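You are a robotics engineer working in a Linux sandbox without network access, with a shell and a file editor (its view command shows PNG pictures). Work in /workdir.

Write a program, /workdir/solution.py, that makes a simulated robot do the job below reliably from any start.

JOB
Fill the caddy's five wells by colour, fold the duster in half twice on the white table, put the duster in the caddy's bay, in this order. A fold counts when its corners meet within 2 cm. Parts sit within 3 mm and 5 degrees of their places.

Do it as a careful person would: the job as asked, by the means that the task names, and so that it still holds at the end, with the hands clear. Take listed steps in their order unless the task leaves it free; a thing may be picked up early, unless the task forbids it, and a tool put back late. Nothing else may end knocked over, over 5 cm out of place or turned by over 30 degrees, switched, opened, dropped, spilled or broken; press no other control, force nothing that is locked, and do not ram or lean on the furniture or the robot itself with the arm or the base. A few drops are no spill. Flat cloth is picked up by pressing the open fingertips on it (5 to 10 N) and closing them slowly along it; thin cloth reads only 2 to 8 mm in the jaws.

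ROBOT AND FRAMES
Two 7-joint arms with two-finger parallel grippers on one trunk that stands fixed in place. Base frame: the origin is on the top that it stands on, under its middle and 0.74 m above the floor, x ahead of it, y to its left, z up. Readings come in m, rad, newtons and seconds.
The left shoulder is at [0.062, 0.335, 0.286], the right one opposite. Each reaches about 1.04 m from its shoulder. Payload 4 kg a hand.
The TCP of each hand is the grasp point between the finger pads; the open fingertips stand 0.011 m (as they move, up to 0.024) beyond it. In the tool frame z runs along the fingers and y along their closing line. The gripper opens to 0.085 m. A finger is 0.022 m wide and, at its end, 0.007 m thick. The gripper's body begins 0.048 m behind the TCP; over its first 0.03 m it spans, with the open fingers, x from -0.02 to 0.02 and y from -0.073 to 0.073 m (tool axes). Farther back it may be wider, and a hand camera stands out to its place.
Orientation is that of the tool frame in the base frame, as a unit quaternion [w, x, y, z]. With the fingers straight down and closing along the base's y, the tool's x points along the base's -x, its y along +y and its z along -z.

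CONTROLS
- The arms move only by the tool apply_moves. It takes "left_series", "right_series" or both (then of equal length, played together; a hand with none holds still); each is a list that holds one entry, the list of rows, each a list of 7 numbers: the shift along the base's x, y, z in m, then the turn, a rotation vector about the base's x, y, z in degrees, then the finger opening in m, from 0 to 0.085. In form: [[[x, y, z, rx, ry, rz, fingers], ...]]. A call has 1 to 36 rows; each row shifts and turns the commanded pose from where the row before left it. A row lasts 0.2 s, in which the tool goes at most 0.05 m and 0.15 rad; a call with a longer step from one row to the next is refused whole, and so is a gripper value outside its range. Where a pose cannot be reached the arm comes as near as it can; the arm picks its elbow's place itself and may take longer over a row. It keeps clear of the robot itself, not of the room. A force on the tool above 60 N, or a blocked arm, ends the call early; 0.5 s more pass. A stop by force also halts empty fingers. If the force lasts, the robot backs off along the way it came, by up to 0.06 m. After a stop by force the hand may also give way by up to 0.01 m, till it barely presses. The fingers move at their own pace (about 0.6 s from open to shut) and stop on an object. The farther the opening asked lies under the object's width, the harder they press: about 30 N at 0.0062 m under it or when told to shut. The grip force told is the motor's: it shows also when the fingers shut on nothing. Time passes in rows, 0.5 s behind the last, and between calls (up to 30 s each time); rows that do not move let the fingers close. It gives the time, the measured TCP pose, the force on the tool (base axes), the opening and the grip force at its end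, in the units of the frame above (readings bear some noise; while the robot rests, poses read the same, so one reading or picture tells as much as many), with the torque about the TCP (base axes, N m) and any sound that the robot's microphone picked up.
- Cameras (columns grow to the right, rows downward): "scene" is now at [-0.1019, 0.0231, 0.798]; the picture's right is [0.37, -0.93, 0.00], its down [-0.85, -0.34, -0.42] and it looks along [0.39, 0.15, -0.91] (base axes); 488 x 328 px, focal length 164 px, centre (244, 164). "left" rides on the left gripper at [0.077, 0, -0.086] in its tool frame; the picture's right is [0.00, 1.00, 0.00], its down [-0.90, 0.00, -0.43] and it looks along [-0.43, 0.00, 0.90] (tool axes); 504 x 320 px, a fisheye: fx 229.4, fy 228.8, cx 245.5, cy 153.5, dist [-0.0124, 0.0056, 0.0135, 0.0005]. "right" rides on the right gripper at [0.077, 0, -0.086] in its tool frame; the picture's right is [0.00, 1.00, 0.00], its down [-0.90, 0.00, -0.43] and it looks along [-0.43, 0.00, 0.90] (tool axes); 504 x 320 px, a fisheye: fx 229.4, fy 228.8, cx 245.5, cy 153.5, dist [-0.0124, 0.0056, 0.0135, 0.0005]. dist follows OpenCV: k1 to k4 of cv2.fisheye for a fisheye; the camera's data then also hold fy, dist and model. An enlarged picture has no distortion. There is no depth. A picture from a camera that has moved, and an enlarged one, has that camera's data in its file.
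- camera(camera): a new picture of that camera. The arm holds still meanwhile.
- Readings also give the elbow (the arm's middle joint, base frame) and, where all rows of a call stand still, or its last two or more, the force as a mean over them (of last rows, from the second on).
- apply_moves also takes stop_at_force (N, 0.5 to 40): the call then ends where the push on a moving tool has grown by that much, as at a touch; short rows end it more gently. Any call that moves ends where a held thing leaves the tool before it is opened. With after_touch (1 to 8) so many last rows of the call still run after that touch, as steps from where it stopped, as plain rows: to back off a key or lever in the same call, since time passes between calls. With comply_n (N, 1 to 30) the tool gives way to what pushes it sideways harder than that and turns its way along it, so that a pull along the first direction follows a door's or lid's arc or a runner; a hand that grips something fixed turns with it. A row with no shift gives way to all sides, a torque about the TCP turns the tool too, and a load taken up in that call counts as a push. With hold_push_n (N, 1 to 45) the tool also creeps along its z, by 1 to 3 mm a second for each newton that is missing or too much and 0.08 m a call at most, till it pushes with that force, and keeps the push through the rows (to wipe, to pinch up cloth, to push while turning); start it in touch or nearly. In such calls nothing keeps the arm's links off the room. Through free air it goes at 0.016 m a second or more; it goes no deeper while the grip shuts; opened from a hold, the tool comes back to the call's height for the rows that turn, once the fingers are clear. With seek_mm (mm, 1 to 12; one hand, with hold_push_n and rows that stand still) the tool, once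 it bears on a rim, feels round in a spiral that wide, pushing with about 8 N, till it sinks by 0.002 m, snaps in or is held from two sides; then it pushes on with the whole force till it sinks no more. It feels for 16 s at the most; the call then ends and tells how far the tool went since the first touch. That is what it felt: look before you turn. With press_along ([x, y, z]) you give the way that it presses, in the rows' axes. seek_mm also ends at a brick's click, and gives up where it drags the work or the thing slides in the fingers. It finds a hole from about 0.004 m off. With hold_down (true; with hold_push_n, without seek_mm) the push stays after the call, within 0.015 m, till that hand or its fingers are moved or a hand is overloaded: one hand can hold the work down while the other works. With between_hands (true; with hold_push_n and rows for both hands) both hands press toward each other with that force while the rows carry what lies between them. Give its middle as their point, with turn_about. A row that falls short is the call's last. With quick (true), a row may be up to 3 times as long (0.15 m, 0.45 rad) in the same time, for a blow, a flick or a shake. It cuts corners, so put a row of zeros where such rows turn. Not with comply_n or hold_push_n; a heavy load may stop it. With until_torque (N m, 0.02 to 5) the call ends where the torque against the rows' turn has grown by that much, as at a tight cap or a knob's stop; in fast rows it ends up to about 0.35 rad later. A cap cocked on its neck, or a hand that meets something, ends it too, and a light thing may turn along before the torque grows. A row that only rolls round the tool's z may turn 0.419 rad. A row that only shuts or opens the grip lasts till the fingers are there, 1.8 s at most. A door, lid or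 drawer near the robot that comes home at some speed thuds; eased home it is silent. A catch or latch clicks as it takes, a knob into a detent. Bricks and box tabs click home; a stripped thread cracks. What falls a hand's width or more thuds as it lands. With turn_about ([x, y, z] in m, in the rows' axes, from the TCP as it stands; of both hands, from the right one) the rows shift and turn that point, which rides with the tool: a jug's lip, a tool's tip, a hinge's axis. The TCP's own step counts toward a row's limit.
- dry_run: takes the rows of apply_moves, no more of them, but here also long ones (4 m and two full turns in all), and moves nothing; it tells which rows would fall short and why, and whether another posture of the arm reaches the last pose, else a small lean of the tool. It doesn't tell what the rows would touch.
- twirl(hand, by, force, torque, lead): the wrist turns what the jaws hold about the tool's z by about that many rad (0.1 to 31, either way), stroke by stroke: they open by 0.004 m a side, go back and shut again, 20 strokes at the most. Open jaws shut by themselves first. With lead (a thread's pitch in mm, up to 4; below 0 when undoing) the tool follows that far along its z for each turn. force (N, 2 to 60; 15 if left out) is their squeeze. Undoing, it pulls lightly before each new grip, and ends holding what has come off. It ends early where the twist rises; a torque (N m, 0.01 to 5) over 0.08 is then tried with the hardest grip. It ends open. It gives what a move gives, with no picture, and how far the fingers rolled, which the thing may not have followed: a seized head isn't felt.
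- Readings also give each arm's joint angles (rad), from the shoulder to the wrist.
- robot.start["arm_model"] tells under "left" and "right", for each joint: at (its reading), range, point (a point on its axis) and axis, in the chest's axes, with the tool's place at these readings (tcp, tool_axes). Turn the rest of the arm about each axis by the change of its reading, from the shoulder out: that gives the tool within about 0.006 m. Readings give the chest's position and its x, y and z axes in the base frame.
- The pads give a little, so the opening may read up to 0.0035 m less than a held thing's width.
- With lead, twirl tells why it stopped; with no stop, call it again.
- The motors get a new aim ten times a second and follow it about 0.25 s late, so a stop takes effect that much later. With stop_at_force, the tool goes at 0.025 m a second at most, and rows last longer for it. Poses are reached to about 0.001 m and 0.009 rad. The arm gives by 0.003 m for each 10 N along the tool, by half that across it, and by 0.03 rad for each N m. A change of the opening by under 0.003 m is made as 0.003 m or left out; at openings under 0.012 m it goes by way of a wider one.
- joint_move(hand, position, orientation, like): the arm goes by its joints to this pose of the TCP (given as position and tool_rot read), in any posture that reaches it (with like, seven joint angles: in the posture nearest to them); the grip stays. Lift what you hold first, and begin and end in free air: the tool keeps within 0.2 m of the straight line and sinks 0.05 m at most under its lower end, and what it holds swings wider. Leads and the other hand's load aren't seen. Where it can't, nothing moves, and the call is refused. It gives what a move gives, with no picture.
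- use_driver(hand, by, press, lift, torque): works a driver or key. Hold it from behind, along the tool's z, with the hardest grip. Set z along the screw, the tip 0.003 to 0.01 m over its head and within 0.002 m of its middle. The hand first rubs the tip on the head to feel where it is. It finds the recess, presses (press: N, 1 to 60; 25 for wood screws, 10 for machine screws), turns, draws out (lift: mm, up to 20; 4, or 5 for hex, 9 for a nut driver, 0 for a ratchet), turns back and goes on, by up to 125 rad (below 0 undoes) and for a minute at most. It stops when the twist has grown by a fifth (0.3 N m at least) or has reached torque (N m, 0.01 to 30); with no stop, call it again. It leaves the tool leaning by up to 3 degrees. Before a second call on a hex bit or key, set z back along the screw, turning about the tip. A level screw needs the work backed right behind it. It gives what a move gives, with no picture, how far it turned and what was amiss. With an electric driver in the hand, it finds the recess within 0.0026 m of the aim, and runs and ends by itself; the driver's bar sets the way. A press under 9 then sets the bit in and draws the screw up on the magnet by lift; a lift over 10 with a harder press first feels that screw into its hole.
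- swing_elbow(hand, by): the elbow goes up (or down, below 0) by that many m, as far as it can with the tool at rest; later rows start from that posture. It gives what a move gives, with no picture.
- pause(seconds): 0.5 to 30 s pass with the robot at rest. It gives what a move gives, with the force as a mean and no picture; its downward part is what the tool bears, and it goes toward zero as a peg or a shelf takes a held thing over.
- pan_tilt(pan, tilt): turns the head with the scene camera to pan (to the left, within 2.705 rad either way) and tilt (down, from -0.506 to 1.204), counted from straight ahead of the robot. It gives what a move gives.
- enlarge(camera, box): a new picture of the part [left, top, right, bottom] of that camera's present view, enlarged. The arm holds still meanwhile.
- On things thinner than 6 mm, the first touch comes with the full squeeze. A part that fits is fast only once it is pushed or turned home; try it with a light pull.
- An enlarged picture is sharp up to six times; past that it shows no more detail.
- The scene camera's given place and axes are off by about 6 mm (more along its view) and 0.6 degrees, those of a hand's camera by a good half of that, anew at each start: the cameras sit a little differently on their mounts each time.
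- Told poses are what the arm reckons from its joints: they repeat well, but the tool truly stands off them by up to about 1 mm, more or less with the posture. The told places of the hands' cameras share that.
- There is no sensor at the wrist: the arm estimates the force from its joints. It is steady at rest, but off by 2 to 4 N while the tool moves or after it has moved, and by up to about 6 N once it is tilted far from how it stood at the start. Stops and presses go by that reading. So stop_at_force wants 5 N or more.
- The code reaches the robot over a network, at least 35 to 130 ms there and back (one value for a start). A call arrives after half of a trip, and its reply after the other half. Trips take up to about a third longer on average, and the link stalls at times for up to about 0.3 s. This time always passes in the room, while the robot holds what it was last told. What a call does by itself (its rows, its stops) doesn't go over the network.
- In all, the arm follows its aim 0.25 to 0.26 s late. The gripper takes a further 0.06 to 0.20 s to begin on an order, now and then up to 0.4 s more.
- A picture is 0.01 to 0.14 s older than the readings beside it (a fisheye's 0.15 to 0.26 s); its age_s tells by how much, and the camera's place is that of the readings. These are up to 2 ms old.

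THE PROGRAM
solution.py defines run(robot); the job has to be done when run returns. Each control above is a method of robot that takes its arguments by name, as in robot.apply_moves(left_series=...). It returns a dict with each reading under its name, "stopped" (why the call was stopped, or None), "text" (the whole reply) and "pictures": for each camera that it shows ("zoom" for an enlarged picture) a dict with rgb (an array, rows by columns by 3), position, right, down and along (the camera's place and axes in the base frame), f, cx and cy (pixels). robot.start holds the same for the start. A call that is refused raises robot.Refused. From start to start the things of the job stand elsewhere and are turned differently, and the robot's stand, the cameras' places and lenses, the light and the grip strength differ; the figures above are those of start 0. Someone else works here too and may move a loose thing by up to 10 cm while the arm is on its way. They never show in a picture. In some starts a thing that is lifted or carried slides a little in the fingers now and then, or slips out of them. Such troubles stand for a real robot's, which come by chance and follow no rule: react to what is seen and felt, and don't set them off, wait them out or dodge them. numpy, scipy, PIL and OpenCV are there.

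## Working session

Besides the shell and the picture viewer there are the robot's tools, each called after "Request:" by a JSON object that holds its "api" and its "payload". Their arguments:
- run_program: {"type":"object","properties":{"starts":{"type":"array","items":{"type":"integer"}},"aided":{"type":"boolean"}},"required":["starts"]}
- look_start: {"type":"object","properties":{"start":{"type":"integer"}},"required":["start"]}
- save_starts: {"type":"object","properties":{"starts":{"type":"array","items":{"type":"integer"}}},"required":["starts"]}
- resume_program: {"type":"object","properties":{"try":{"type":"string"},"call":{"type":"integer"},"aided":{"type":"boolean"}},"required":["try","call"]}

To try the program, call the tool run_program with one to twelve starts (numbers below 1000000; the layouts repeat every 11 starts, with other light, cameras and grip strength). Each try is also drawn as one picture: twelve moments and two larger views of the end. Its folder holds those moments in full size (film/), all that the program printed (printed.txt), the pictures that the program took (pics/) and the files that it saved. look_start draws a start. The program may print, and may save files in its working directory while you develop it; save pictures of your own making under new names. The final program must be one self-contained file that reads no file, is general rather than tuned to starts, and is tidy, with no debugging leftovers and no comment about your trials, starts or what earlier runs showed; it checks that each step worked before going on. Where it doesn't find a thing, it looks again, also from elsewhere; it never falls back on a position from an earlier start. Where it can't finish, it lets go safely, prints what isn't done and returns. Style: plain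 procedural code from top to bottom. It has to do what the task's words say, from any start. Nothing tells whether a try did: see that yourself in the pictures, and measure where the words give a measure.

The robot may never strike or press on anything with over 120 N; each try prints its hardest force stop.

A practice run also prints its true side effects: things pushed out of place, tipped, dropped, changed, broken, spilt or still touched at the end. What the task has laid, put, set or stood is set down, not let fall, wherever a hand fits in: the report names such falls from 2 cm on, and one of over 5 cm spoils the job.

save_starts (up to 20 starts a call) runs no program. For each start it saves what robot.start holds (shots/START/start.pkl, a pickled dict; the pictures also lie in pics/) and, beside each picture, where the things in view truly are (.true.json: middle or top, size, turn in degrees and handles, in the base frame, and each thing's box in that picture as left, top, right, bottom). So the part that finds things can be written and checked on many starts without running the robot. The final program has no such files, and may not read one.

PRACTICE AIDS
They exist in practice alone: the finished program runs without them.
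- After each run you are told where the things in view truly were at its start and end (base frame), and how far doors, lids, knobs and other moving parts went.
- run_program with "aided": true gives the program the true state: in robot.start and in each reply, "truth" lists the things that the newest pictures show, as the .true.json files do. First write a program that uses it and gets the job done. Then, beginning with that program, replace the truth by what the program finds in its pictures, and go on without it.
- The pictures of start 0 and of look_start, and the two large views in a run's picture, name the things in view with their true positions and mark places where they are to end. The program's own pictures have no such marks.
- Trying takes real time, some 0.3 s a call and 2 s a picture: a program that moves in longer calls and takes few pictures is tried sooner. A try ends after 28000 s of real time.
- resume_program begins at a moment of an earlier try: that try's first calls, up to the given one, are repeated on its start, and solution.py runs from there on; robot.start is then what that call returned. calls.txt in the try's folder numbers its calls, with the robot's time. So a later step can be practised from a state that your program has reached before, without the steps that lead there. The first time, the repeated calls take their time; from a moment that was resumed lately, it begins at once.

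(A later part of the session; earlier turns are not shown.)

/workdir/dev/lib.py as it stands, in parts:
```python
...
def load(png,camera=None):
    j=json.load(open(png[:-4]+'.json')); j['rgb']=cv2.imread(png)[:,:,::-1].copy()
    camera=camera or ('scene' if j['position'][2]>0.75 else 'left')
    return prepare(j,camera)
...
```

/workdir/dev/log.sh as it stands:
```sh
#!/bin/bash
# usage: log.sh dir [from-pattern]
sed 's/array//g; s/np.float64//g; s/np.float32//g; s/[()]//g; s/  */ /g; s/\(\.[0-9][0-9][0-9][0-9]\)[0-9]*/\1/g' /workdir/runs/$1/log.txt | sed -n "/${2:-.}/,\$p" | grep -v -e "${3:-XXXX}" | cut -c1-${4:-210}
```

```bash
cd /workdir; cat > dev/seq.py <<'E'
import sys,re
for d in sys.argv[1:]:
    out=[]
    for l in open(f'runs/{d}/log.txt'):
        m=re.search(r'TRUE (\d+) seen .*\]\] ([\d.None]+) dist',l)
        if m: out.append(f"{m[1]}:{m[2]}")
        elif 'neat' in l: out.append('N'+l.split('neat ')[1][0])
        elif 'below' in l: out.append('F1')
        elif 'stretched' in l: out.append('s2')
        elif 'clamp' in l: out.append('cl')
        elif 'raised' in l: out.append('BAY')
        elif 'STOP' in l: out.append('STOP('+('drop' if 'left the tool' in l else 'force' if 'force' in l else '?')+')')
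        elif 'pinched' in l:
            w=[float(x) for x in re.findall(r', ([\d.]+)\)',l)]
            out.append('P%d%s'%(len(w),'x' if min(w)<0.0006 else ''))
        elif 'END' in l: out.append(l.strip())
    print(d,' '.join(out)); print()
E
python3 dev/seq.py 065_start{0,2,3,4,6,7,8,10}
```

```text
065_start0 STOP(drop) 1:0.18 P1 2:0.32 3:0.41 P1 s2 4:0.67 P2x 5:0.65 P2 6:0.97 F1 7:0.98 F1 P2 8:0.51 N1 9:0.51 N1 STOP(drop) 10:0.51 N1 P1 cl 11:0.27 N2 P1 BAY 12:0.24 N2 [602 974s] END wall 1459.9023 cpu 28.7133

065_start2 1:0.21 P1 2:0.34 3:0.43 4:0.38 P1 s2 5:0.52 P2x 6:0.52 P1x 7:0.51 P1 8:0.46 9:0.39 P1 s2 10:0.85 P2 STOP(force) 11:0.92 F1 12:0.96 F1 P2 13:0.5 N1 STOP(drop) 14:0.5 N1 P1 15:0.21 P1 16:0.34 P1 s2 17:0.47 18:0.47 19:0.47 P1 20:0.37 21:0.35 P1 s2 22:0.49 23:0.49 P1 24:0.32 P1 s2 25:0.3 P1 26:0.23 27:0.24 P1 s2 28:0.4 P2 29:0.89 P2 30:0.9 P2 31:0.92 F1 32:0.96 F1 33:0.96 F1 P2 34:0.5 N1 35:0.5 N1 P1 36:0.2 N1 P1 37:0.24 38:0.18 39:0.2 40:0.22 P1 41:0.21 42:0.2 43:0.14 44:0.17 P1 45:0.19 46:0.21 47:0.21 P1 s2 48:0.24 P1 49:0.4 P1 s2 50:0.47 P2x 51:0.47 P2 [1257 2509s] END wall 4728.2058 cpu 137.8821

065_start3 STOP(?) STOP(drop) 1:0.2 P1 2:0.34 3:0.35 P1 s2 4:0.43 P1x 5:0.44 P1 6:0.34 P1 s2 7:0.71 P1x 8:0.73 P1 9:0.37 P1 s2 10:0.67 P2 11:0.39 P1 12:0.29 P1 s2 13:0.73 P2 STOP(drop) 14:0.49 P1 15:0.52 16:0.45 P1x 17:0.45 P1 18:0.3 19:0.29 20:0.27 P1 s2 21:0.34 P1 22:0.31 23:0.31 P1 s2 24:0.28 P1 25:0.4 P1 s2 26:0.69 P1 27:0.43 28:0.27 29:0.31 P1 s2 30:0.32 P1 31:0.45 32:0.31 P1 s2 33:0.73 P2x 34:0.76 P2x 35:0.76 P1 STOP(drop) 36:0.72 P1 37:0.34 38:0.36 P1 s2 39:0.54 P1 40:0.34 41:0.35 P1 s2 42:0.45 P1 43:0.29 44:0.33 45:0.31 P1 s2 46:0.53 P1 47:0.32 P1 s2 48:0.31 P1 49:0.39 50:0.27 51:0.35 P1 s2 52:0.38 P1 53:0.22 54:0.25 55:0.26 P1 s2 56:0.4 P1 57:0.32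 58:0.25 59:0.27 P1x 60:0.28 P1 61:0.28 62:0.23 63:0.25 P1 s2 64:0.27 P1 65:0.3 66:0.28 67:0.33 P1 s2 68:0.46 P1 69:0.32 P1 s2 70:0.38 P1 71:0.26 72:0.38 P1 s2 73:0.3 P1 74:0.29 75:0.22 P1 STOP(drop) 76:0.22 P1 77:0.24 78:0.2 79:0.19 P1x [1442 2937s] END wall 6224.3279 cpu 109.1307

065_start4 1:0.24 P1 2:0.35 3:0.37 P1 s2 4:0.39 P1 5:0.27 6:0.28 P1 s2 7:0.38 P1 8:0.46 9:0.31 P1 s2 10:0.55 P1 11:0.36 STOP(drop) 12:0.18 P1 13:0.38 14:0.38 P1 s2 15:0.5 P1 16:0.34 17:0.38 18:0.34 P1 s2 19:0.41 P1x 20:0.42 P1 21:0.37 22:0.3 P1 s2 23:0.88 F1 24:0.88 P2 STOP(drop) 25:0.47 P1 26:0.4 27:0.3 28:0.41 P1 s2 29:0.4 P1 30:0.31 31:0.36 P1 s2 32:0.6 P1 33:0.36 P1 s2 34:0.47 P1 35:0.32 P1 s2 36:0.37 P1 37:0.33 38:0.25 39:0.24 P1 s2 40:0.5 P2x 41:0.48 P1 42:0.57 P1 s2 43:0.47 P2 44:0.93 F1 45:0.93 F1 P2 46:0.5 N1 STOP(drop) 47:0.5 N1 P1 cl 48:0.28 N2 P1 49:0.37 P1 s2 50:0.5 P1 51:0.38 P1 s2 52:0.74 P2x 53:0.72 P2x 54:0.75 P2 STOP(drop) 55:0.36 P1 56:0.37 57:0.4 58:0.35 P1 s2 59:0.44 P1 60:0.23 P1 s2 61:0.38 P1 62:0.57 63:0.37 P1 s2 [1324 2634s] END wall 5810.285 cpu 91.9614

065_start6 STOP(drop) 1:0.21 P1 2:0.28 P1 s2 3:0.45 P1 4:0.52 P1 s2 5:0.61 P1x 6:0.64 P1 7:0.36 8:0.32 P1 s2 9:0.47 P1 10:0.31 P1 s2 11:0.32 P1 12:0.25 P1 s2 13:0.43 P1x 14:0.42 P1x 15:0.41 P1 16:0.36 P1 s2 17:0.42 P1 18:0.35 19:0.39 P1 s2 20:0.97 F1 STOP(drop) 21:0.97 F1 P2 22:0.51 N1 23:0.49 N1 P1 cl cl 24:0.3 P1 25:0.33 P1 STOP(drop) s2 26:0.39 P2x 27:0.4 P2 28:0.36 P1 29:0.37 30:0.33 31:0.32 P1 s2 32:0.4 P1 33:0.4 P1 s2 34:0.33 P1 35:0.39 P1 s2 36:0.39 P1 37:0.35 38:0.33 P1 s2 39:0.67 P2 STOP(drop) 40:0.33 P1 STOP(drop) 41:0.25 P1 42:0.28 43:0.25 P1 s2 44:0.66 P1 45:0.32 P1 s2 46:0.43 P2x 47:0.44 P2x 48:0.44 P2x 49:0.43 P2x 50:0.43 P2x [1240 2395s] END wall 4345.9671 cpu 75.8125

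065_start7 1:0.21 P1 2:0.39 3:0.4 4:0.41 P1 s2 5:0.42 P1x 6:0.41 P1x 7:0.41 P1 8:0.37 P1 s2 9:0.84 F1 10:0.9 F1 P2 11:0.51 N1 12:0.51 N1 P1 cl 13:0.29 P1x 14:0.29 P1 15:0.37 16:0.29 17:0.31 P1 s2 18:0.42 P1 19:0.29 20:0.27 P1 s2 21:0.77 P1 22:0.34 23:0.39 24:0.33 P1 s2 25:0.61 P2 26:0.91 27:0.91 P2x 28:0.91 P1 29:0.56 30:0.33 31:0.48 P1 s2 32:0.52 P2 STOP(drop) 33:0.4 P1 34:0.42 35:0.36 36:0.31 P1 s2 37:0.4 P1 38:0.36 39:0.41 P1 s2 40:0.51 P1 41:0.36 42:0.35 43:0.27 P1 s2 44:0.4 P1 45:0.27 46:0.29 P1 s2 47:0.37 P1 48:0.33 P1 s2 49:0.67 P1 50:0.34 P1 s2 51:0.54 P1 52:0.26 P1x 53:0.28 P1 54:0.32 55:0.34 56:0.28 P1 s2 57:0.45 P2 STOP(drop) 58:0.39 P1 59:0.49 60:0.38 P1 s2 61:0.76 P1 62:0.41 63:0.29 P1 s2 64:0.57 P2x 65:0.58 P2x [1487 2891s] END wall 5531.7022 cpu 100.7894

065_start8 1:0.21 P1 2:0.31 3:0.33 4:0.28 P1 s2 5:0.48 P1x 6:0.48 P1 7:0.45 P1 s2 8:0.84 F1 9:0.91 F1 P2 10:0.5 N1 P2 11:0.94 F1 STOP(force) 12:0.97 F1 13:0.97 F1 P2 14:0.5 N1 15:0.52 N1 P1 16:0.23 P1 17:0.24 18:0.2 19:0.22 20:0.23 P1 21:0.41 P1 s2 22:0.77 P1 23:0.3 24:0.31 P1 s2 25:0.36 P1 26:0.26 P1x 27:0.3 P1 28:0.34 P1 s2 29:0.44 P1 30:0.27 P1 s2 31:0.3 P1 32:0.34 33:0.35 34:0.44 P1 s2 35:0.48 36:0.48 37:0.48 38:0.48 39:0.48 40:0.48 P1 41:0.32 42:0.37 P1 s2 43:0.48 P1 44:0.32 45:0.33 P1 s2 46:0.3 P2x 47:0.32 P1 48:0.28 49:0.2 P1 s2 50:0.36 P1 51:0.4 52:0.58 P1 s2 53:0.85 P1 54:0.51 55:0.36 56:0.32 P1 s2 57:0.44 P1 58:0.36 P1 s2 [1201 2400s] END wall 4254.1512 cpu 114.0266

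065_start10 1:0.21 P1 2:0.19 P1 3:0.19 4:0.19 5:0.16 6:0.18 P1 7:0.38 8:0.32 P1 s2 9:0.34 P1x 10:0.35 11:0.35 12:0.35 13:0.35 14:0.35 P1 15:0.35 P1 s2 16:0.47 P1 17:0.33 18:0.3 19:0.25 P1 s2 20:0.32 P2x 21:0.3 P1 22:0.4 P1 s2 23:0.56 P1 24:0.34 P1 s2 25:0.35 P1 26:0.29 P1 s2 27:0.44 P1 28:0.3 29:0.3 30:0.35 P1 s2 31:0.43 P1 32:0.31 33:0.3 34:0.29 P1 s2 35:0.34 P1 36:0.3 37:0.33 P1 s2 38:0.45 39:0.45 40:0.45 41:0.45 42:0.45 43:0.45 44:0.45 45:0.45 46:0.45 47:0.45 48:0.45 49:0.45 50:0.45 [846 1642s] END wall 3055.1367 cpu 80.7818
```

```bash
cd /workdir; for s in 1 5 9; do echo "=== $s"; dev/log.sh 065_start$s . XXX 230 | tail -45; done
```

```text
=== 1
[245 328s] held [-0.0021 12.0851] 0.7571 0.7209
[250 338s] held [ 0.0029 -13.199 ] 0.8491 0.8279
[254 344s] plan blue well left
[259 346s] close blue 0.9275 [0.1607 0.1594 0. ] [0. 0. 1.]
[263 351s] between 0.895 [-0.0003 0.0002]
[265 354s] grip True 0.0368 [-0.0001 -0.0004 0.0003]
[270 363s] well 0.446 [0.19 0.6131] [-0.0002 -0.0002]
[271 363s] held [-0.0019 11.6278] 0.7779 0.7346
[276 373s] held [-0.0017 -0.8748] 0.846 0.8166
[280 378s] plan blue well left
[285 381s] close blue 0.9228 [0.1603 0.1699 0. ] [0. 0. 1.]
[289 385s] between 0.8896 [-0.0001 0.0003]
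[291 388s] grip True 0.0365 [-0.0003 -0.0001 -0.0002]
[296 397s] well 0.4323 [0.1902 0.6134] [0.0003 0.0003]
[297 397s] held [-0.0023 11.7874] 0.7627 0.7243
[302 407s] held [-0.0016 -0.0151] 0.8493 0.8272
[306 412s] plan blue well left
[311 414s] close blue 0.9194 [0.1602 0.1696 0. ] [0. 0. 1.]
[315 419s] between 0.8888 [-0. 0.0003]
[317 421s] grip True 0.0368 [0.0004 0.0002 0.0005]
[322 431s] well 0.4275 [0.19 0.6131] [-0.0002 -0.0002]
[323 431s] held [-0.0022 11.5481] 0.7801 0.746
[328 441s] held [-0.0017 -0.2519] 0.8373 0.8214
[332 445s] plan blue well left
[337 448s] close blue 0.9227 [0.1608 0.1709 0. ] [0. 0. 1.]
[341 452s] between 0.8954 [-0. 0.0003]
[343 456s] grip True 0.0365 [0.0002 0.0002 0.0003]
[348 465s] well 0.4407 [0.19 0.6131] [0. 0.]
[349 465s] held [-0.002 11.6569] 0.7854 0.7515
[354 475s] held [-0.0027 -5.945 ] 0.8404 0.8207
[358 480s] plan blue well left
[363 482s] close blue 0.9348 [0.1602 0.1624 0. ] [0. 0. 1.]
[367 487s] between 0.9028 [-0.0004 0.0001]
[369 489s] grip True 0.0365 [-0. 0.0002 0.0004]
[374 499s] well 0.4315 [0.19 0.6131] [0. 0.]
[375 499s] held [-0.0022 11.4133] 0.7892 0.7622
[380 509s] held [ 0.0027 -12.1367] 0.8532 0.8346
[384 514s] plan blue well left
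[389 516s] close blue 0.9461 [0.1597 0.1602 0. ] [0. 0. 1.]
[393 521s] between 0.9236 [-0.0003 0.0005]
[395 524s] grip True 0.0368 [ 0.0001 -0.0005 0.0003]
[400 533s] well 0.4477 [0.19 0.6131] [0. 0.]
[401 533s] held [-0.0025 10.773 ] 0.7813 0.7626
[406 543s] held [ 0.0031 -12.9133] 0.8497 0.8246
[410 548s] END wall 625.8857 cpu 21.2777
=== 5
[319 402s] survey left yellow 0.8647 [ 0.1392 -0.0661 0. ] [0. 0. 1.]
[319 402s] survey left green 0.0 None None
[319 402s] survey left red 0.8977 [ 0.2922 -0.0496 0. ] [0. 0. 1.]
[319 402s] survey left blue 0.9668 [ 0.3618 -0.1934 0. ] [0. 0. 1.]
[323 407s] survey left purple 0.0 None None
[323 407s] survey left yellow 0.0 None None
[323 407s] survey left green 0.2141 [-0.0868 0.2301 0. ] [0. 0. 1.]
[323 407s] survey left red 0.1771 [-0.101 0.2645 0.012 ] [-0.7405 0.672 0. ]
[323 407s] survey left blue 0.3607 [-0.0175 -0.0113 0. ] [0. 0. 1.]
[327 412s] survey left purple 0.0 None None
[327 412s] survey left yellow 0.7981 [ 0.1342 -0.0643 0. ] [0. 0. 1.]
[327 412s] survey left green 0.9376 [ 0.0566 -0.1846 0. ] [0. 0. 1.]
[327 412s] survey left red 0.0 None None
[327 412s] survey left blue 0.2927 [-0.0145 0.0652 0. ] [0. 0. 1.]
[333 426s] survey right purple 0.0 None None
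[333 426s] survey right yellow 0.862 [ 0.1363 -0.0666 0. ] [0. 0. 1.]
[333 426s] survey right green 0.9605 [ 0.0584 -0.1843 0. ] [0. 0. 1.]
[333 426s] survey right red 0.9197 [ 0.2897 -0.0499 0. ] [0. 0. 1.]
[333 426s] survey right blue 0.2811 [ 0.0096 -0.0532 0. ] [0. 0. 1.]
[337 430s] survey right purple 0.0 None None
[337 430s] survey right yellow 0.0 None None
[337 430s] survey right green 0.0 None None
[337 430s] survey right red 0.9235 [ 0.2923 -0.0485 0. ] [0. 0. 1.]
[337 430s] survey right blue 0.0 None None
[341 435s] survey right purple 0.0 None None
[341 435s] survey right yellow 0.92 [ 0.138 -0.0697 0. ] [0. 0. 1.]
[341 435s] survey right green 0.9611 [ 0.0615 -0.188 0. ] [0. 0. 1.]
[341 435s] survey right red 0.9421 [ 0.29 -0.053 0. ] [0. 0. 1.]
[341 435s] survey right blue 0.9663 [ 0.3597 -0.1966 0. ] [0. 0. 1.]
[345 439s] survey right purple 0.0 None None
[345 439s] survey right yellow 0.9149 [ 0.1406 -0.0665 0. ] [0. 0. 1.]
[345 439s] survey right green 0.0 None None
[345 439s] survey right red 0.9423 [ 0.2922 -0.0503 0. ] [0. 0. 1.]
[345 439s] survey right blue 0.9585 [ 0.3623 -0.1937 0. ] [0. 0. 1.]
[349 443s] survey right purple 0.0 None None
[349 443s] survey right yellow 0.8923 [ 0.1365 -0.0648 0. ] [0. 0. 1.]
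[349 443s] survey right green 0.3186 [-0.1172 0.2311 0. ] [0. 0. 1.]
[349 443s] survey right red 0.2549 [-0.2489 0.2055 0. ] [0. 0. 1.]
[349 443s] survey right blue 0.3636 [-0.1055 0.276 0. ] [0. 0. 1.]
[353 448s] survey right purple 0.0 None None
[353 448s] survey right yellow 0.8791 [ 0.1345 -0.0665 0. ] [0. 0. 1.]
[353 448s] survey right green 0.9453 [ 0.0564 -0.1849 0. ] [0. 0. 1.]
[353 448s] survey right red 0.0 None None
[353 448s] survey right blue 0.3233 [-0.0041 0.0347 0. ] [0. 0. 1.]
[355 459s] END wall 481.3985 cpu 17.6491
=== 9
[220 264s] survey left red 0.0 None None
[220 264s] survey left blue 0.0 None None
[221 264s] close green 0.9343 [0.1614 0.157 0. ] [0. 0. 1.]
[225 269s] between 0.9094 [ 0.0003 -0.0004]
[227 271s] grip True 0.0211 [0.0001 0.0001 0.0002]
[230 274s] STOP apply_moves stopped in row 5 left hand: the held thing left the tool; the commanded pose is now the measured one
[231 275s] slipped green [ 0.1804 0.2287 0.1284 -35.8497 11.9478 -0.0026 0. ]
[234 279s] survey left green 0.9374 [0.1745 0.1955 0. ] [0. 0. 1.]
[234 279s] survey left red 0.0 None None
[234 279s] survey left blue 0.0 None None
[234 279s] plan green stand left
[238 282s] survey left red 0.0 None None
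[238 282s] survey left blue 0.0 None None
[239 282s] close green 0.9397 [0.1736 0.1953 0. ] [0. 0. 1.]
[243 286s] between 0.91 [ 0.0003 -0.001 ]
[245 289s] grip True 0.0211 [-0.0002 0.0007 0. ]
[250 292s] held [ 0.0015 -1.132 ] 0.824 0.7914
[254 297s] plan green well left
[258 299s] survey left red 0.0 None None
[258 299s] survey left blue 0.0 None None
[259 299s] close green 0.9378 [0.16 0.16 0. ] [0. 0. 1.]
[263 304s] between 0.9107 [ 0.0002 -0.0004]
[265 307s] grip True 0.0211 [-0.0004 0.0001 -0.0004]
[270 316s] well 0.7229 [0.1857 0.6203] [0. 0.]
[271 316s] held [-0.0001 -4.5178] 0.7337 0.6868
[276 326s] held [0.0026 2.531 ] 0.8416 0.7524
[280 331s] plan green well left
[284 333s] survey left red 0.0 None None
[284 333s] survey left blue 0.0 None None
[285 333s] close green 0.9364 [0.1608 0.117 0. ] [0. 0. 1.]
[289 337s] between 0.913 [ 0.0001 -0.0005]
[291 340s] grip True 0.0211 [-0.0005 0. 0.0001]
[296 349s] well 0.7137 [0.1859 0.6203] [0.0003 0. ]
[297 349s] held [ 0.0001 -4.2327] 0.722 0.682
[302 359s] held [0.0016 2.9295] 0.8315 0.7658
[306 364s] plan green well left
[310 366s] survey left red 0.0 None None
[310 366s] survey left blue 0.0 None None
[311 366s] close green 0.9389 [0.161 0.1159 0. ] [0. 0. 1.]
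[315 371s] between 0.9134 [ 0.0003 -0.0007]
[317 374s] grip True 0.0211 [0.0005 0.0004 0.0005]
[322 383s] well 0.7291 [0.1859 0.62 ] [ 0. -0.0002]
[323 383s] held [ 0.0027 -4.1798] 0.7327 0.6708
[328 393s] held [0.0042 3.0314] 0.8638 0.7252
[332 398s] END wall 483.2424 cpu 16.7052
```

```bash
cd /workdir; cat src/d_table.py src/f_wells.py
```

```text
# ---------------------------------------------------------------- the table and what stands on it

LEAFLET = (0.42, 0.134, 0.265)  # the length of its sloping face, how far back the top edge is, and how high


def obstacles(but=None, duster=True):
    """What the tools have to keep clear of, as rows (x, y, radius, height)."""
    rows = [S["tall"], S["heap"]] if duster else [S["tall"]]
    if S["wells"]:
        rows.append(bay_walls())
    for part in PARTS:
        colour = part["colour"]
        if colour in S["wells"]:
            top = WELL_FLOOR + part["height"] if colour in S["filled"] else WELL_TOP
            rows.append([[*S["wells"][colour], part["radius"] + 0.005, top]])
        if colour in S["loose"] and colour != but:
            foot, axis = S["loose"][colour]
            top = part["height"] if axis[2] > 0.7 else 2 * part["radius"]
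            rows.append([[*(foot + axis * part["height"] * t)[:2], part["radius"], top] for t in (0, 0.5, 1)])
    return np.vstack(rows)


def note_heap(pic):
    """Notes where the duster lies, as a thing to keep clear of."""
    cells = MAP[::2, ::2]
    seen = from_above(pic, colour_map(pic, "orange"), cells, 0.025) > 0.5
    places = cells[seen & (cells[..., 0] > -0.1) & (cells[..., 0] < 0.55) & (np.abs(cells[..., 1]) < 0.45)]
    S["heap"] = np.column_stack([places, np.full(len(places), 0.012), np.full(len(places), 0.075)])


def on_leaflet(stands, spots):
    """Points of the leaflet's face for its stands (x, y, heading); spots are (across, up), 0 to 1 on the face."""
    stands = np.atleast_2d(stands)
    front = toward(stands[:, 2]).T[:, None]
    across, up = spots[:, :1] - 0.5, spots[:, 1:]
    flat = stands[:, None, :2] + front * LEAFLET[1] * (0.5 - up) + front[..., ::-1] * [-1, 1] * LEAFLET[0] * across
    return np.concatenate([flat, np.broadcast_to(LEAFLET[2] * up, flat.shape[:2] + (1,))], axis=2)


def find_leaflet(pic, value):
    """Where the leaflet stands (x, y, the heading of its face), by its print and then by its outline."""
    paper = ndimage.grey_closing(value, 9)
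    plain = ndimage.minimum_filter(pic["hsv"][..., 1], 9) < 0.13
    printed = (paper - value > 0.1 * paper) & (paper > 0.78) & plain & (ndimage.maximum_filter(colour_map(pic, "orange"), 7) < 0.3)
    dense = np.clip(ndimage.uniform_filter(printed.astype(float), 11) / 0.15, 0, 1)
    inside = np.array(list(itertools.product(np.linspace(0.06, 0.94, 7), np.linspace(0.1, 0.9, 4))))
    rim = np.array([spot for t in np.linspace(0.04, 0.96, 16) for spot in ((t, 0), (t, 1), (0, t), (1, t))])
    outward = ((rim == 1) * 1.0 - (rim == 0)) / [LEAFLET[0], LEAFLET[2]]

    def shown(image, stands, spots):
        return sample(image, project(pic, on_leaflet(stands, spots)))

    def edges(stand):
        steps = [shown(value, stand, rim + outward * d) for d in (-0.004, 0.004)]
        return np.sqrt(np.minimum(np.abs(steps[0] - steps[1]), 0.25)).mean()

    stands = np.array([(x, y, turn + 180 * (x > 0.2)) for x in np.arange(-0.25, 0.56, 0.02)
                       for y in np.arange(-0.7, 0.71, 0.03) for turn in range(-56, 57, 8)])
    scores = shown(dense, stands, inside).mean(1) - shown(dense, stands, (rim + 0.04 * outward)[::5]).mean(1)
    rough = stands[np.argmax(scores)]
    near = rough + list(itertools.product(np.arange(-0.03, 0.031, 0.006), np.arange(-0.04, 0.041, 0.008), range(-8, 9, 2)))
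    stand, clear = climb(edges, max(near, key=edges), [0.003, 0.004, 1])
    trace("leaflet", rough, scores.max(), stand, clear)
    return stand if scores.max() > 0.35 else None


def survey_table(pic):
    """Finds the table's far edge, a wall behind it if there is one, and the standing leaflet."""
    pic["pose"] = camera_pose(pic)
    note_heap(pic)
    places = np.dstack(np.meshgrid(np.arange(0.1, 0.85, 0.0025), np.arange(-0.25, 0.25, 0.0025), indexing="ij"))
    x = places[..., 0]
    saturation, value = (from_above(pic, pic["hsv"][..., k], places) for k in (1, 2))
    white = np.median(value[(x < 0.35) & (saturation < 0.15)])
    duster = (from_above(pic, colour_map(pic, "orange"), places) > 0.3) & (x < 0.4)
    top = ((saturation < 0.15) & (value > 0.7 * white) | duster).mean(1)
    S["edge"] = x[np.argmax((top < 0.4) & (x[:, 0] > 0.3)), 0] - 0.005

    board = ndimage.grey_closing(value, 9)
    wall = (board - value > 0.13 * board)[(x > S["edge"] + 0.1) & (value > 0)].mean() > 0.03
    rows = [[S["edge"] + 0.015, y, 0.015, 1.0] for y in np.arange(-0.9, 0.9, 0.02)] if wall else []
    S["wall"], S["leaflet"] = wall, find_leaflet(pic, pic["hsv"][..., 2] / white)
    if S["leaflet"] is not None:
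        spots = np.array(list(itertools.product(np.linspace(0, 1, 22), np.linspace(-0.04, 1, 14))))
        spots = np.vstack([spots, [(t, up) for t in np.linspace(0, 1, 22) for up in (1.2, 1.4)]])
        rows += [[x, y, 0.006, min(z + 0.02, 0.275)] for x, y, z in on_leaflet(S["leaflet"], spots)[0]]
    S["tall"] = np.reshape(rows, (-1, 4))
    trace("table", S["edge"], wall)


def drop_risk(poses, load):
    """What a slip on this way would cost: falls from high up, near an edge or onto other things."""
    xy = poses[:, :2]
    things = obstacles()
    things = things[things[:, 3] < 0.5]
    beside = (np.linalg.norm(xy[:, None] - things[:, :2], axis=2) - things[:, 2]).min(1)
    brink = 0 if S["wall"] else np.clip((xy[:, 0] - S["edge"] + 0.14) / 0.1, 0, 2) ** 2
    fall = poses[:, 2] - load
    return np.sum(fall * 25 + np.clip(1 - beside / 0.06, 0, 1) * 3 + brink * (2 + fall * 60))


# ---------------------------------------------------------------- filling the wells

# Leans of the tool at which a part can be stood on the table, and those that only let it be moved.
STANDING_LEANS = (35, 45, 20, 0, -20, -35, -55, -65, -75)
LYING_LEANS = (90, 75, 60, 105, 120, -90, -105, -120)
HOVER = 0.13  # at this height the fingertips pass over every part


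def over_well(part, lean, z):
    """The pose over the part's well: the jaws close across the row, the wrist is on its empty end."""
    row = S["wells"]["blue"] - S["wells"]["purple"]
    return wound(S["near"], make_pose(S["wells"][part["colour"]], z, heading(row), lean, opening=0.0))


def lean_for(part):
    """The least lean at which the arm gets down to the part's well with room to spare."""
    for lean in (12, 18, 24, 30, 35, 40):
        poses = [over_well(part, lean, z) for z in (part["grip"], 0.12)]
        if posture(S["near"], poses)[2].min() > 0.06:
            return lean
    raise Stuck(f"the {part['colour']} well is out of reach")


def tilt_toward(axis, yaw):
    return np.degrees(np.arctan2(axis[:2] @ toward(yaw), axis[2]))


def grip_pose(hand, part, foot, axis, yaw, lean):
    """The pose that grips the part; on a fallen one, the fingertips stay just off the ground."""
    place = foot + axis * part["grip"]
    if not upright(axis):
        tips = 0.0235 * np.cos(np.radians(lean)) + 0.011 * abs(np.sin(np.radians(lean)))
        place = place - 0.01 * axis + at(toward(yaw) * 0.01 * np.sin(np.radians(lean)), tips + 0.003 - part["radius"])
    opening = 2 * part["radius"] + (0.024 if upright(axis) else 0.016)
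    return wound(hand, make_pose(place, place[2], yaw, lean, opening=opening))


def grips(hand, part, foot, axis, leans):
    """Poses that grip the part so that it is upright at one of the tool's leans, the clearest first."""
    outward = heading(foot[:2] - S["shoulder"][hand][:2])
    yaws = outward + np.arange(-150, 151, 15) if upright(axis) else heading(axis) + np.array([0, 180])
    things = obstacles(but=part["colour"], duster=False)
    ways = []
    for yaw, (rank, lean) in itertools.product(yaws, enumerate(leans)):
        lean += tilt_toward(axis, yaw)
        if -58 < lean < 41:
            pose = grip_pose(hand, part, foot, axis, yaw, lean)
            path = np.array([changed(pose, (0, 0, dz)) for dz in (0, 0.04, 0.08, 0.11)])
            if posture(hand, path)[2].min() > 0.03:
                gap = min(gap_to_things(path, things), gap_to_robot(hand, path).min())
                turning = abs(pose[3] - S["aim"][hand][3]) + abs(wrap(yaw - outward)) + 25 * rank
                if gap > 0.002 and gap_to_table(path) > 0.008:
                    ways.append((min(gap, gap_to_things(path, S["heap"]) + 0.01, 0.03) - turning * 2e-5, pose))
    return [pose for _, pose in sorted(ways, key=lambda way: -way[0])]


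def holds(hand, part):
    return -0.005 < width(hand) - 2 * part["radius"] < 0.003


def held_at(hand, pose=None):
    """Foot and axis of the part in the jaws, as the hand stands or would stand at pose."""
    pose = measured(hand) if pose is None else pose
    return pose[:3] + axes_of(pose) @ S["held"][0], axes_of(pose) @ S["held"][1]


def look_closely(hand, part):
    """Measures the part anew from where the hand stands; tells how far it is off, or None if it's gone."""
    colour = part["colour"]
    foot, axis = S["loose"][colour]
    middle = foot + axis * middle_of(part)
    pic = look(hand, around(middle, 0.045 if upright(axis) else 0.06, 0, part["height"]))
    if upright(axis):
        score, foot, axis = find_part(pic, part, foot, 0.05)
    else:
        tilt = np.degrees(np.arccos(axis[2]))
        u, score = climb(lambda u: overlap(pic, part, *placed(part, at(u, middle[2]), u[2], tilt)),
                         [*middle[:2], heading(axis)], [0.003, 0.003, 4])
        foot, axis = placed(part, at(u, middle[2]), u[2], tilt)
    trace("close", colour, score, foot, axis)
    if score > 0.62:
        S["loose"][colour] = foot, axis
        return np.linalg.norm(foot + axis * middle_of(part) - middle)
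    score, foot, axis = find_part(look(hand), part, middle, 0.25)
    trace("wide", colour, score, foot, axis)
    if score > 0.35:
        S["loose"][colour] = foot, axis
    else:
        S["ruled out"].append(middle[:2])
        del S["loose"][colour]
    return None


def take(hand, part, poses):
    """Looks at the part from close by and grips it in one of the poses; tells whether the jaws hold it."""
    colour = part["colour"]
    was_upright = upright(S["loose"][colour][1])
    pose = next((pose for pose in poses[:4] if travel(hand, changed(pose, z=HOVER), least=HOVER)), None)
    if pose is None:
        return False
    rest()
    note_parts(look(hand), pose, 0.25, but=colour)
    off = look_closely(hand, part)
    if off is None or off > 0.025 or upright(S["loose"][colour][1]) != was_upright:
        return False
    foot, axis = S["loose"][colour]
    yaw = pose[3] if was_upright else pose[3] + wrap(2 * (heading(axis) - pose[3])) / 2
    pose = grip_pose(hand, part, foot, axis, yaw, pose[4])
    above = changed(pose, z=HOVER)
    if gap_to_things(np.linspace(above, pose, 5), obstacles(but=colour, duster=False)) < 0:
        return False
    S["aim"][hand] = measured(hand)
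    down = move(hand, above, changed(pose, z=part["height"] + 0.03)) and move(hand, pose, pose, stop_at_force=12)
    rest()
    if down and was_upright:
        pic = look(hand, around(foot, 0.03, 0, part["height"]))
        xy, score = climb(lambda u: overlap(pic, part, at(u, foot[2]), UP), foot[:2], [0.002, 0.002])
        trace("between", score, xy - foot[:2])
        down = score > 0.5 and np.linalg.norm(xy - foot[:2]) < 0.005
    if down:
        move(hand, changed(pose, opening=2 * part["radius"] + 0.004), changed(pose, opening=0.0))
        rest()
    trace("grip", down, width(hand), measured(hand)[:3] - pose[:3])
    if not (down and holds(hand, part)):
        grip(hand, pose[6])
        move(hand, changed(S["aim"][hand], z=above[2]))
        return False
    axes = measured_axes(hand)
    S["held"] = axes.T @ (foot - S["now"][hand + "_position"]) * [1, 0, 1], unit(axes.T @ axis * [1, 0, 1])
    del S["loose"][colour]
    S["ruled out"].clear()
    return True


def lowest_hang(part):
    """How far under the TCP the part's foot may slide before the jaws lose it."""
    return max(top for top, radius, _, _ in part["shape"] if radius > 850 * part["radius"]) / 1000 + 0.005


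def lost(hand, part):
    """Tells whether the part has left the jaws, and if so looks where it has come to rest."""
    if holds(hand, part):
        return False
    trace("slipped", part["colour"], measured(hand))
    now = S["aim"][hand]
    move(hand, changed(now, opening=0.06), changed(now, z=max(now[2], 0.16), opening=0.06))
    rest(1.5)
    note_parts(look(hand), now, 0.3)
    return True


def refit_held(hand, part):
    """Measures how the part has slid and turned in the jaws; tells whether it still sits well."""
    foot, axis = held_at(hand)
    now, axes = measured(hand), measured_axes(hand)
    pic = look(hand, np.concatenate([around(p, 0.03, p[2], p[2]) for p in (foot - 0.04 * axis, foot + part["height"] * axis)]))

    def moved(u):
        turn = Rotation.from_rotvec(axes[:, 1] * np.radians(u[1])).as_matrix()
        return now[:3] + turn @ (foot - axis * u[0] - now[:3]), turn @ axis

    def match(u):
        return overlap(pic, part, *moved(u)) - 0.002 * abs(u[1])

    start = max(itertools.product(np.arange(0, 0.045, 0.005), range(-30, 31, 10)), key=match)
    u, score = climb(match, start, [0.002, 3])
    trace("held", u, score, match([0, 0]))
    slid_only = abs(u[1]) < 4
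    foot, axis = moved([u[0], 0] if slid_only else u)
    S["held"] = axes.T @ (foot - now[:3]), axes.T @ axis
    return slid_only and u[0] < 0.016


def carry(hand, part, goal):
    """Takes the part in the jaws to goal, low and slowly; tells whether it is still there."""
    hang, now = lowest_hang(part), S["aim"][hand]
    move(hand, changed(now, z=max(now[2] + 0.02, hang + 0.012)), step=0.02)
    for _ in range(2):
        if holds(hand, part) and travel(hand, goal, load=hang, least=hang + 0.012, step=0.025):
            break
    rest()
    if lost(hand, part):
        return False
    if np.abs(S["aim"][hand] - goal)[:3].max() > 0.02:
        raise Stuck(f"there is no clear way for the {part['name']}")
    return True


def draw_from_wall(part):
    """Rolls a part that lies against a wall of the caddy away from it, between open fingers just over the wall."""
    hand = S["near"]
    foot, axis = S["loose"][part["colour"]]
    middle, inward = foot + axis * middle_of(part), toward(heading(axis) + 90)
    inward = inward * np.sign(inward @ (bay_frame()[0] - middle[:2])) * (1 if ground(middle) else -1)
    for lean, turn in itertools.product((0, 15, -15, 30, -30), (0, 180)):
        pose = grip_pose(hand, part, foot, axis, heading(axis) + turn, lean)
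        pose[2] += WELL_TOP - ground(middle) - 0.0015
        path = np.array([changed(pose, z=HOVER), pose, changed(pose, inward * 0.05)])
        if fits(hand, path, S["tall"]) and travel(hand, path[0], least=HOVER):
            if move(hand, changed(pose, (0, 0, 0.02))) and move(hand, pose, stop_at_force=8):
                move(hand, path[2], step=0.004, stop_at_force=15)
            rest(1.0)
            move(hand, changed(S["aim"][hand], z=HOVER))
            return True
    return False


def release(hand, part):
    grip(hand, 2 * part["radius"] + 0.014)
    move(hand, changed(S["aim"][hand], z=max(S["aim"][hand][2], part["height"] + 0.05)))


def free_spots(near):
    """Places on the open table, the roomiest and nearest first."""
    spots = np.array(list(itertools.product(np.arange(0.16, S["edge"] - 0.1, 0.04), np.arange(-0.24, 0.25, 0.04))))
    things = obstacles()
    room = (np.linalg.norm(spots[:, None] - things[:, :2], axis=2) - things[:, 2]).min(1)
    cost = np.linalg.norm(spots - near[:2], axis=1) - 5 * np.minimum(room, 0.08)
    return [spots[k] for k in np.argsort(cost) if room[k] > 0.035]


def choose_grip(part, foot, axis):
    """The hand and poses that bring the part furthest: to its well, else upright, else to another place."""
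    hands = (S["near"], other(S["near"]))
    options = [("well", hands[0], [lean_for(part)])] if upright(axis) else []
    options += [(aim, hand, leans) for aim, leans in (("stand", STANDING_LEANS), ("lay", LYING_LEANS)) for hand in hands]
    for aim, hand, leans in options:
        poses = grips(hand, part, foot, axis, leans)
        if poses:
            return aim, hand, poses
    return None, None, []


def set_aside(hand, part, stand):
    """Sets the part in the jaws down on the open table, upright or flat, where it is better to take."""
    now = measured(hand)
    tilt = tilt_toward(held_at(hand)[1], now[3])
    lean = now[4] - tilt + (0 if stand else 90 * np.sign(tilt))
    things = obstacles()
    for spot, turn in itertools.product(free_spots(now), sorted(range(-150, 151, 30), key=abs)):
        pose = wound(hand, make_pose(spot, 0, heading(spot - S["shoulder"][hand][:2]) + turn, lean, opening=0.0))
        foot, axis = held_at(hand, pose)
        pose[:3] += at(spot, 0 if stand else part["radius"]) - foot
        foot, axis = held_at(hand, pose)
        path = np.array([changed(pose, (0, 0, dz), opening=0.06) for dz in (0, 0.05, 0.1)])
        next_leans = [lean_for(part)] if stand else STANDING_LEANS
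        if fits(hand, path, things) and gap_to_table(path) > 0.008 and grips(S["near"], part, foot, axis, next_leans):
            break
    else:
        raise Stuck(f"there is no room to set the {part['name']} down")
    if carry(hand, part, changed(pose, z=max(pose[2] + 0.03, lowest_hang(part) + 0.015))):
        refit_held(hand, part)
        pose[4] -= np.clip(tilt_toward(held_at(hand)[1], pose[3]), -25, 25) if stand else 0
        foot, axis = held_at(hand, pose)
        pose[2] += (0 if stand else part["radius"]) - foot[2]
        foot, axis = held_at(hand, pose)
        move(hand, changed(pose, z=max(pose[2] + 0.012, S["aim"][hand][2])), changed(pose, (0, 0, 0.012)), step=0.02)
        move(hand, changed(pose, (0, 0, -0.01)), step=0.003, stop_at_force=6)
        release(hand, part)
        S["loose"][part["colour"]] = foot, axis


def match_in_well(pic, part, well, z=WELL_FLOOR):
    wall = part["radius"] * 1000 + 4.5
    sunk = dict(part, shape=((18, wall, wall, LABEL),) + tuple(row for row in part["shape"] if row[0] > 18))
    return overlap(pic, sunk, at(well, z), UP)


def seated(pic, part):
    """Whether the picture shows the part standing on its well's floor."""
    down, perched = (match_in_well(pic, part, S["wells"][part["colour"]], z) for z in (WELL_FLOOR, WELL_FLOOR + 0.012))
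    trace("seated", down, perched)
    return down > max(perched, 0.55)


def follow_caddy(pic):
    """Measures anew where the filled caddy stands, by the parts in its wells; tells whether they showed."""
    wells = np.array([S["wells"][part["colour"]] for part in PARTS])
    middle = wells.mean(0)

    def moved(u):
        return middle + u[:2] + turned(wells - middle, u[2])

    def match(u):
        return np.mean(sorted(match_in_well(pic, part, well) for part, well in zip(PARTS, moved(u)))[2:])

    starts = [np.zeros(3)]
    if match(starts[0]) > 0.55:
        trace("caddy stays", match(starts[0]))
        return True
    for part, well in zip(PARTS, wells):
        _, _, stats, centres = cv2.connectedComponentsWithStats((colour_map(pic, part["colour"]) > 0.5).astype(np.uint8))
        for index in 1 + np.argsort(-stats[1:, cv2.CC_STAT_AREA])[:2]:
            xy = on_level(pic, centres[index], middle_of(part))[:2]
            starts += [np.append(xy - middle - turned(well - middle, turn), turn) for turn in range(-30, 31, 5)]
    u, score = climb(match, max(starts, key=match), [0.003, 0.003, 1.5])
    trace("caddy", match(starts[0]), u, score)
    if score > 0.55:
        S["wells"] = {part["colour"]: well for part, well in zip(PARTS, moved(u))}
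    return score > 0.55


def follow_well(part):
    """Measures the part's well from over it and moves the others with it; tells whether it was where expected."""
    hand, well = S["near"], S["wells"][part["colour"]]
    xy, score = find_well(look(hand, around(well, 0.035, 0, WELL_TOP)), part, well, 0.012)
    trace("well", score, xy, xy - well)
    if score > 0.25:
        S["wells"] = {colour: place + xy - well for colour, place in S["wells"].items()}
        return True
    move(hand, changed(S["aim"][hand], z=0.22), step=0.025)
    rest()
    refind_wells(look(hand))
    return False


def put_in_well(part):
    """Carries the part in the jaws to its well and sets it in."""
    hand, colour = S["near"], part["colour"]
    lean = measured(hand)[4] - tilt_toward(held_at(hand)[1], measured(hand)[3])
    for _ in range(3):
        if not carry(hand, part, over_well(part, lean, lowest_hang(part) + WELL_TOP + 0.025)):
            return
        ready = follow_well(part)
        if ready:
            break
    if not (refit_held(hand, part) and ready):
        set_aside(hand, part, True)
        return
    well = S["wells"][colour]
    S["aim"][hand] = measured(hand)
    above = changed(S["aim"][hand], at(well, WELL_TOP + 0.012) - held_at(hand)[0])
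    move(hand, above, above, step=0.02)
    if lost(hand, part):
        return
    for _ in range(3):
        off = well - held_at(hand)[0][:2]
        trace("above", off)
        if np.linalg.norm(off) < 0.0004:
            break
        move(hand, changed(S["aim"][hand], (*off * 0.8, -0.002)))
    move(hand, changed(S["aim"][hand], (0, 0, WELL_FLOOR - held_at(hand)[0][2])), step=0.003, stop_at_force=7)
    trace("down", held_at(hand)[0] - at(well, 0), S["now"]["stopped"], S["now"][hand + "_force"])
    for search in ({}, {"seek_mm": 4}):
        if held_at(hand)[0][2] > 0.014 and holds(hand, part):
            play({hand: np.array([S["aim"][hand]] * 3)}, hold_push_n=8, press_along=[0, 0, -1], **search)
            trace("push", search, held_at(hand)[0] - at(well, 0), S["now"]["text"][-200:])
    if held_at(hand)[0][2] > 0.017 and holds(hand, part):
        set_aside(hand, part, True)
        return
    well = held_at(hand)[0][:2]
    release(hand, part)
    rest()
    S["wells"][colour] = well
    if seated(look(hand, around(well, 0.04, 0, part["height"] + 0.02)), part):
        S["filled"].add(colour)
    else:
        S["loose"][colour] = placed(part, at(well, 0.04), 0, 30)


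def fill_wells():
    for part in PARTS:
        colour = part["colour"]
        for _ in range(10):
            if colour not in S["loose"]:
                survey([part])
            if colour not in S["loose"]:
                S["ruled out"].clear()
                continue
            if not upright(S["loose"][colour][1]) and not study_fallen(part):
                del S["loose"][colour]
                continue
            aim, hand, poses = choose_grip(part, *S["loose"][colour])
            trace("plan", colour, aim, hand)
            if aim is None:
                if not draw_from_wall(part):
                    raise Stuck(f"the {part['name']} can't be gripped where it is")
                continue
            park(other(hand))
            if take(hand, part, poses):
                if aim == "well":
                    put_in_well(part)
                else:
                    set_aside(hand, part, aim == "stand")
            if colour in S["filled"]:
                survey([])
                break
        else:
            raise Stuck(f"the {part['name']} did not get into its well")
```

```bash
cd /workdir; ls dev; cat dev/lib.py dev/tc.py dev/mont.py dev/resume.py dev/c1.py; head -c 1500 runs/065_start3/calls.txt; ls runs/065_start3 | head -30; python3 -c "
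import pickle;print(pickle.load(open('runs/065_start3/s05.pk','rb'))[2])"
```

```text
base.py
bottles.pkl
c0.py
c1.py
c2.py
e1.py
e2.py
e_wells_old.txt
hook.py
kin.py
lib.py
log.sh
mont.py
moves.py
param.txt
resume.py
seq.py
states.txt
t1.py
tc.py
tm.py
tp.py
import json,glob,pickle,os,sys
for f in sorted(glob.glob('/workdir/src/*.py')): exec(compile(open(f).read(),f,'exec'))
def reset():
    S['mount']={c:np.zeros(6) for c in ('left','right','scene')}; S['white']={}
reset()
def load(png,camera=None):
    j=json.load(open(png[:-4]+'.json')); j['rgb']=cv2.imread(png)[:,:,::-1].copy()
    camera=camera or ('scene' if j['position'][2]>0.75 else 'left')
    return prepare(j,camera)
def save(name,im):
    if im.dtype!=np.uint8: im=(np.clip(im,0,1)*255).astype(np.uint8)
    cv2.imwrite('/workdir/pics/'+name+'.png',im[:,:,::-1] if im.ndim==3 else im)
def grid(ims,cols):
    H=max(i.shape[0] for i in ims);W=max(i.shape[1] for i in ims)
    cols=min(cols,len(ims));rows=(len(ims)+cols-1)//cols
    m=np.zeros((rows*H,cols*W,3),np.uint8)
    for k,i in enumerate(ims):
        if i.dtype!=np.uint8: i=(np.clip(i,0,1)*255).astype(np.uint8)
        if i.ndim==2: i=np.dstack([i]*3)
        r,c=divmod(k,cols);m[r*H:r*H+i.shape[0],c*W:c*W+i.shape[1]]=i
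    return m
def trace(*a): pass
def loadpk(f):
    tag,pic,t,white=pickle.load(open(f,'rb'))
    S['white'][pic['camera']]=white; pose=pic['pose']
    p=prepare({k:v for k,v in pic.items() if k not in HUES},pic['camera']); p['pose']=pose; return p,t
exec(open('/workdir/dev/lib.py').read())
import time
S['edge']=0.485
def draw(seen,t,cs=None,fc=None):
    p=seen['pic']; im=np.dstack([from_above(p,p['balanced'][...,k],seen['places'],0.002) for k in range(3)]); im=(np.clip(im,0,1)*255).astype(np.uint8).copy()
    px=lambda q: tuple(int(round(v)) for v in ((np.asarray(q)[:2]-seen['places'][0,0])/FINE)[::-1])
    for q in t.get('own_corners',[]): cv2.circle(im,px(q),5,(0,160,0),1)
    for c in cs or []:
        cv2.line(im,px(c['tip']),px(c['tip']+c['inward']*c['depth']),(0,0,255),1); cv2.putText(im,'%d'%(c['clear']*100),px(c['tip']-0.012*c['inward']),0,0.4,(0,0,255),1)
    if fc is not None:
        for q in fc: cv2.drawMarker(im,px(q),(255,0,0),0,7)
    return im
if __name__=='__main__':
    ims=[]
    for f in sys.argv[2:]:
        p,t=loadpk(f)
        spots=MAP[duster_patch(p,MAP,0.002)]
        if len(spots)<50: continue
        seen=map_duster(p,spots,0.002); t0=time.time(); cs=find_corners(seen); t1=time.time()-t0
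        fc,short=four_corners(seen); tc=np.array(t['own_corners'])[:,:2]
        print(f[-18:],'%.1fs open %.3f'%(t1,share_open(seen)),(sides_of(fc)*1000).round(),(short*1000).round(),'err',[int(1000*np.linalg.norm(tc-q,axis=1).min()) for q in fc])
        ims.append(draw(seen,t,cs,fc))
    m=grid(ims,int(sys.argv[1])); sc=min(1,1500/m.shape[1]); save('m',cv2.resize(m,None,fx=sc,fy=sc,interpolation=cv2.INTER_AREA))
import sys,cv2,numpy as np,glob
def mont(files,out,cols=3,scale=1.0):
    ims=[cv2.imread(f) for f in files]
    ims=[cv2.resize(i,None,fx=scale,fy=scale,interpolation=cv2.INTER_AREA if scale<1 else cv2.INTER_CUBIC) for i in ims]
    H=max(i.shape[0] for i in ims);W=max(i.shape[1] for i in ims)
    cols=min(cols,len(ims))
    rows=(len(ims)+cols-1)//cols
    m=np.zeros((rows*H,cols*W,3),np.uint8)
    for k,(i,f) in enumerate(zip(ims,files)):
        r,c=divmod(k,cols);m[r*H:r*H+i.shape[0],c*W:c*W+i.shape[1]]=i
        cv2.putText(m,f.split('/')[-1][:-4],(c*W+3,r*H+14),0,0.45,(0,255,255),1)
    cv2.imwrite(out,m)
if __name__=='__main__':
    mont(sys.argv[3:],'/workdir/pics/m.png',int(sys.argv[1]),float(sys.argv[2]))

# ---- practice only: go on from a saved state
def restore(robot):
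    import glob, pickle
    for f in ["/workdir/runs/" + r for r in open("/workdir/dev/states.txt").read().split()]:
        try: d = pickle.load(open(f, "rb"))
        except Exception: continue
        n = d.get("now")
        if n and abs(n["time_s"] - robot.start["time_s"]) < 4 and all(np.allclose(n[h + "_position"], robot.start[h + "_position"], atol=0.002) for h in HANDS):
            S.clear(); S.update(d); S["robot"] = robot; S["now"] = robot.start
            _T["n"] = d["calls"]; trace("restored", f)
            return
    raise RuntimeError("no state at %s" % robot.start["time_s"])
def run(robot):
    restore(robot)
    try:
        experiment()
    except Stuck as trouble:
        print("Not done:", trouble)
def true_corners():
    return np.array(_T["truth"]["duster"]["own_corners"])
def shot(tag, camera="scene", points=None):
    if points is None and camera == "scene": points = [[x, y, 0] for x in (0.03, 0.5) for y in (-0.33, 0.33)]
    pic = look(camera, points)
    _T["k"] = _T.get("k", 0) + 1
    cv2.imwrite("s%02d_%s.png" % (_T["k"], tag), pic["rgb"][:, :, ::-1])
    t = _T["truth"].get("duster", {})
    trace("shot", _T["k"], tag, t.get("own_corners"), t.get("lies_open"), t.get("top_z"))
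    import pickle
    pickle.dump((tag, {k: v for k, v in pic.items() if k not in ("hsv", "balanced")}, t, S["white"].get(camera)), open("s%02d.pk" % _T["k"], "wb"))
    return pic
def adopt(robot, f):
    import pickle
    d = pickle.load(open("/workdir/runs/" + f + "/end.pkl", "rb"))
    S.clear(); S.update(d); S["robot"] = robot; S["now"] = robot.start
    rest()
    for h in HANDS:
        S["aim"][h] = make_pose((0, 0), 0, 0, opening=S["now"][h + "_width"] if S["now"][h + "_width"] > 0.012 and S["now"][h + "_grip_force"] < 5 else 0.0); resync(h)
def run(robot):
    names = open("/workdir/dev/states.txt").read().split()
    if names[0] == "adopt": adopt(robot, names[1])
    else: restore(robot)
    try:
        experiment()
    except Stuck as trouble:
        print("Not done:", trouble)
def experiment():
    fold_duster()
1 1.5 s apply_moves
2 2.9 s apply_moves
3 10.5 s joint_move
4 11.8 s apply_moves
5 11.9 s dry_run
6 19.0 s apply_moves
7 20.3 s pan_tilt
8 20.4 s camera
9 20.4 s enlarge
10 20.8 s camera
11 21.1 s dry_run
12 24.4 s apply_moves
13 25.5 s pause
14 25.5 s enlarge
15 25.8 s dry_run
16 30.3 s apply_moves
17 31.4 s pause
18 31.4 s enlarge
19 31.7 s dry_run
20 34.5 s apply_moves
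21 35.5 s pause
22 35.5 s enlarge
23 35.8 s enlarge
24 36.0 s dry_run
25 41.8 s apply_moves
26 42.8 s pause
27 42.9 s enlarge
28 43.1 s enlarge
29 43.2 s enlarge
30 43.3 s enlarge
31 43.4 s enlarge
32 45.0 s apply_moves
33 50.9 s joint_move
34 50.9 s enlarge
35 51.0 s enlarge
36 51.1 s enlarge
37 51.2 s enlarge
38 51.2 s enlarge
39 51.4 s dry_run
40 55.5 s apply_moves
41 56.5 s pause
42 56.5 s enlarge
43 56.9 s enlarge
44 57.0 s enlarge
45 57.1 s enlarge
46 57.2 s enlarge
47 57.7 s dry_run
48 61.8 s apply_moves
49 61.8 s dry_run
50 67.6 s apply_moves
51 68.6 s pause
52 68.7 s camera
53 68.8 s enlarge
54 69.8 s apply_moves
55 73.3 s apply_moves
56 74.4 s pause
57 74.4 s enlarge
58 75.6 s apply_moves
59 76.7 s pause
60 77.8 s apply_moves
61 78.3 s dry_run
62 86.0 s apply_moves
63 87.1 s pause
64 87.1 s enlarge
65 87.2 s enlarge
66 88.7 s apply_moves
67 91.2 s apply_moves
68 92.2 s apply_moves
69 93.3 s apply_moves
70 94.4 s pause
71 94.4 s enlarge
72 94.5 s enlarge
73 94.8 s dry_run
74 100.1 s apply_moves
75 104.6 s apply_moves
76 105.7 s pause
77 105.7 s camera
78 105.8 s enlarge
79 107.6 s apply_moves
80 111at1021.pkl
at1035.pkl
at1041.pkl
at1047.pkl
at1075.pkl
at1089.pkl
at1095.pkl
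at1101.pkl
at1127.pkl
at1141.pkl
at1147.pkl
at1153.pkl
at1172.pkl
at1186.pkl
at1192.pkl
at1198.pkl
at1224.pkl
at1238.pkl
at1244.pkl
at1250.pkl
at1278.pkl
at1292.pkl
at1318.pkl
at1332.pkl
at1338.pkl
at1364.pkl
at1378.pkl
at1384.pkl
at1408.pkl
at1422.pkl
{'name': 'duster', 'centre': [0.255, -0.096, 0.009], 'corners': [[0.432, -0.134, 0.001], [0.285, 0.058, 0.001], [0.099, -0.132, 0.01], [0.134, -0.175, 0.014]], 'top_z': 0.036, 'own_corners': [[0.285, 0.058, 0.001], [0.432, -0.134, 0.001], [0.266, -0.033, 0.003], [0.143, -0.124, 0.027]], 'lies_open': 0.44}
```

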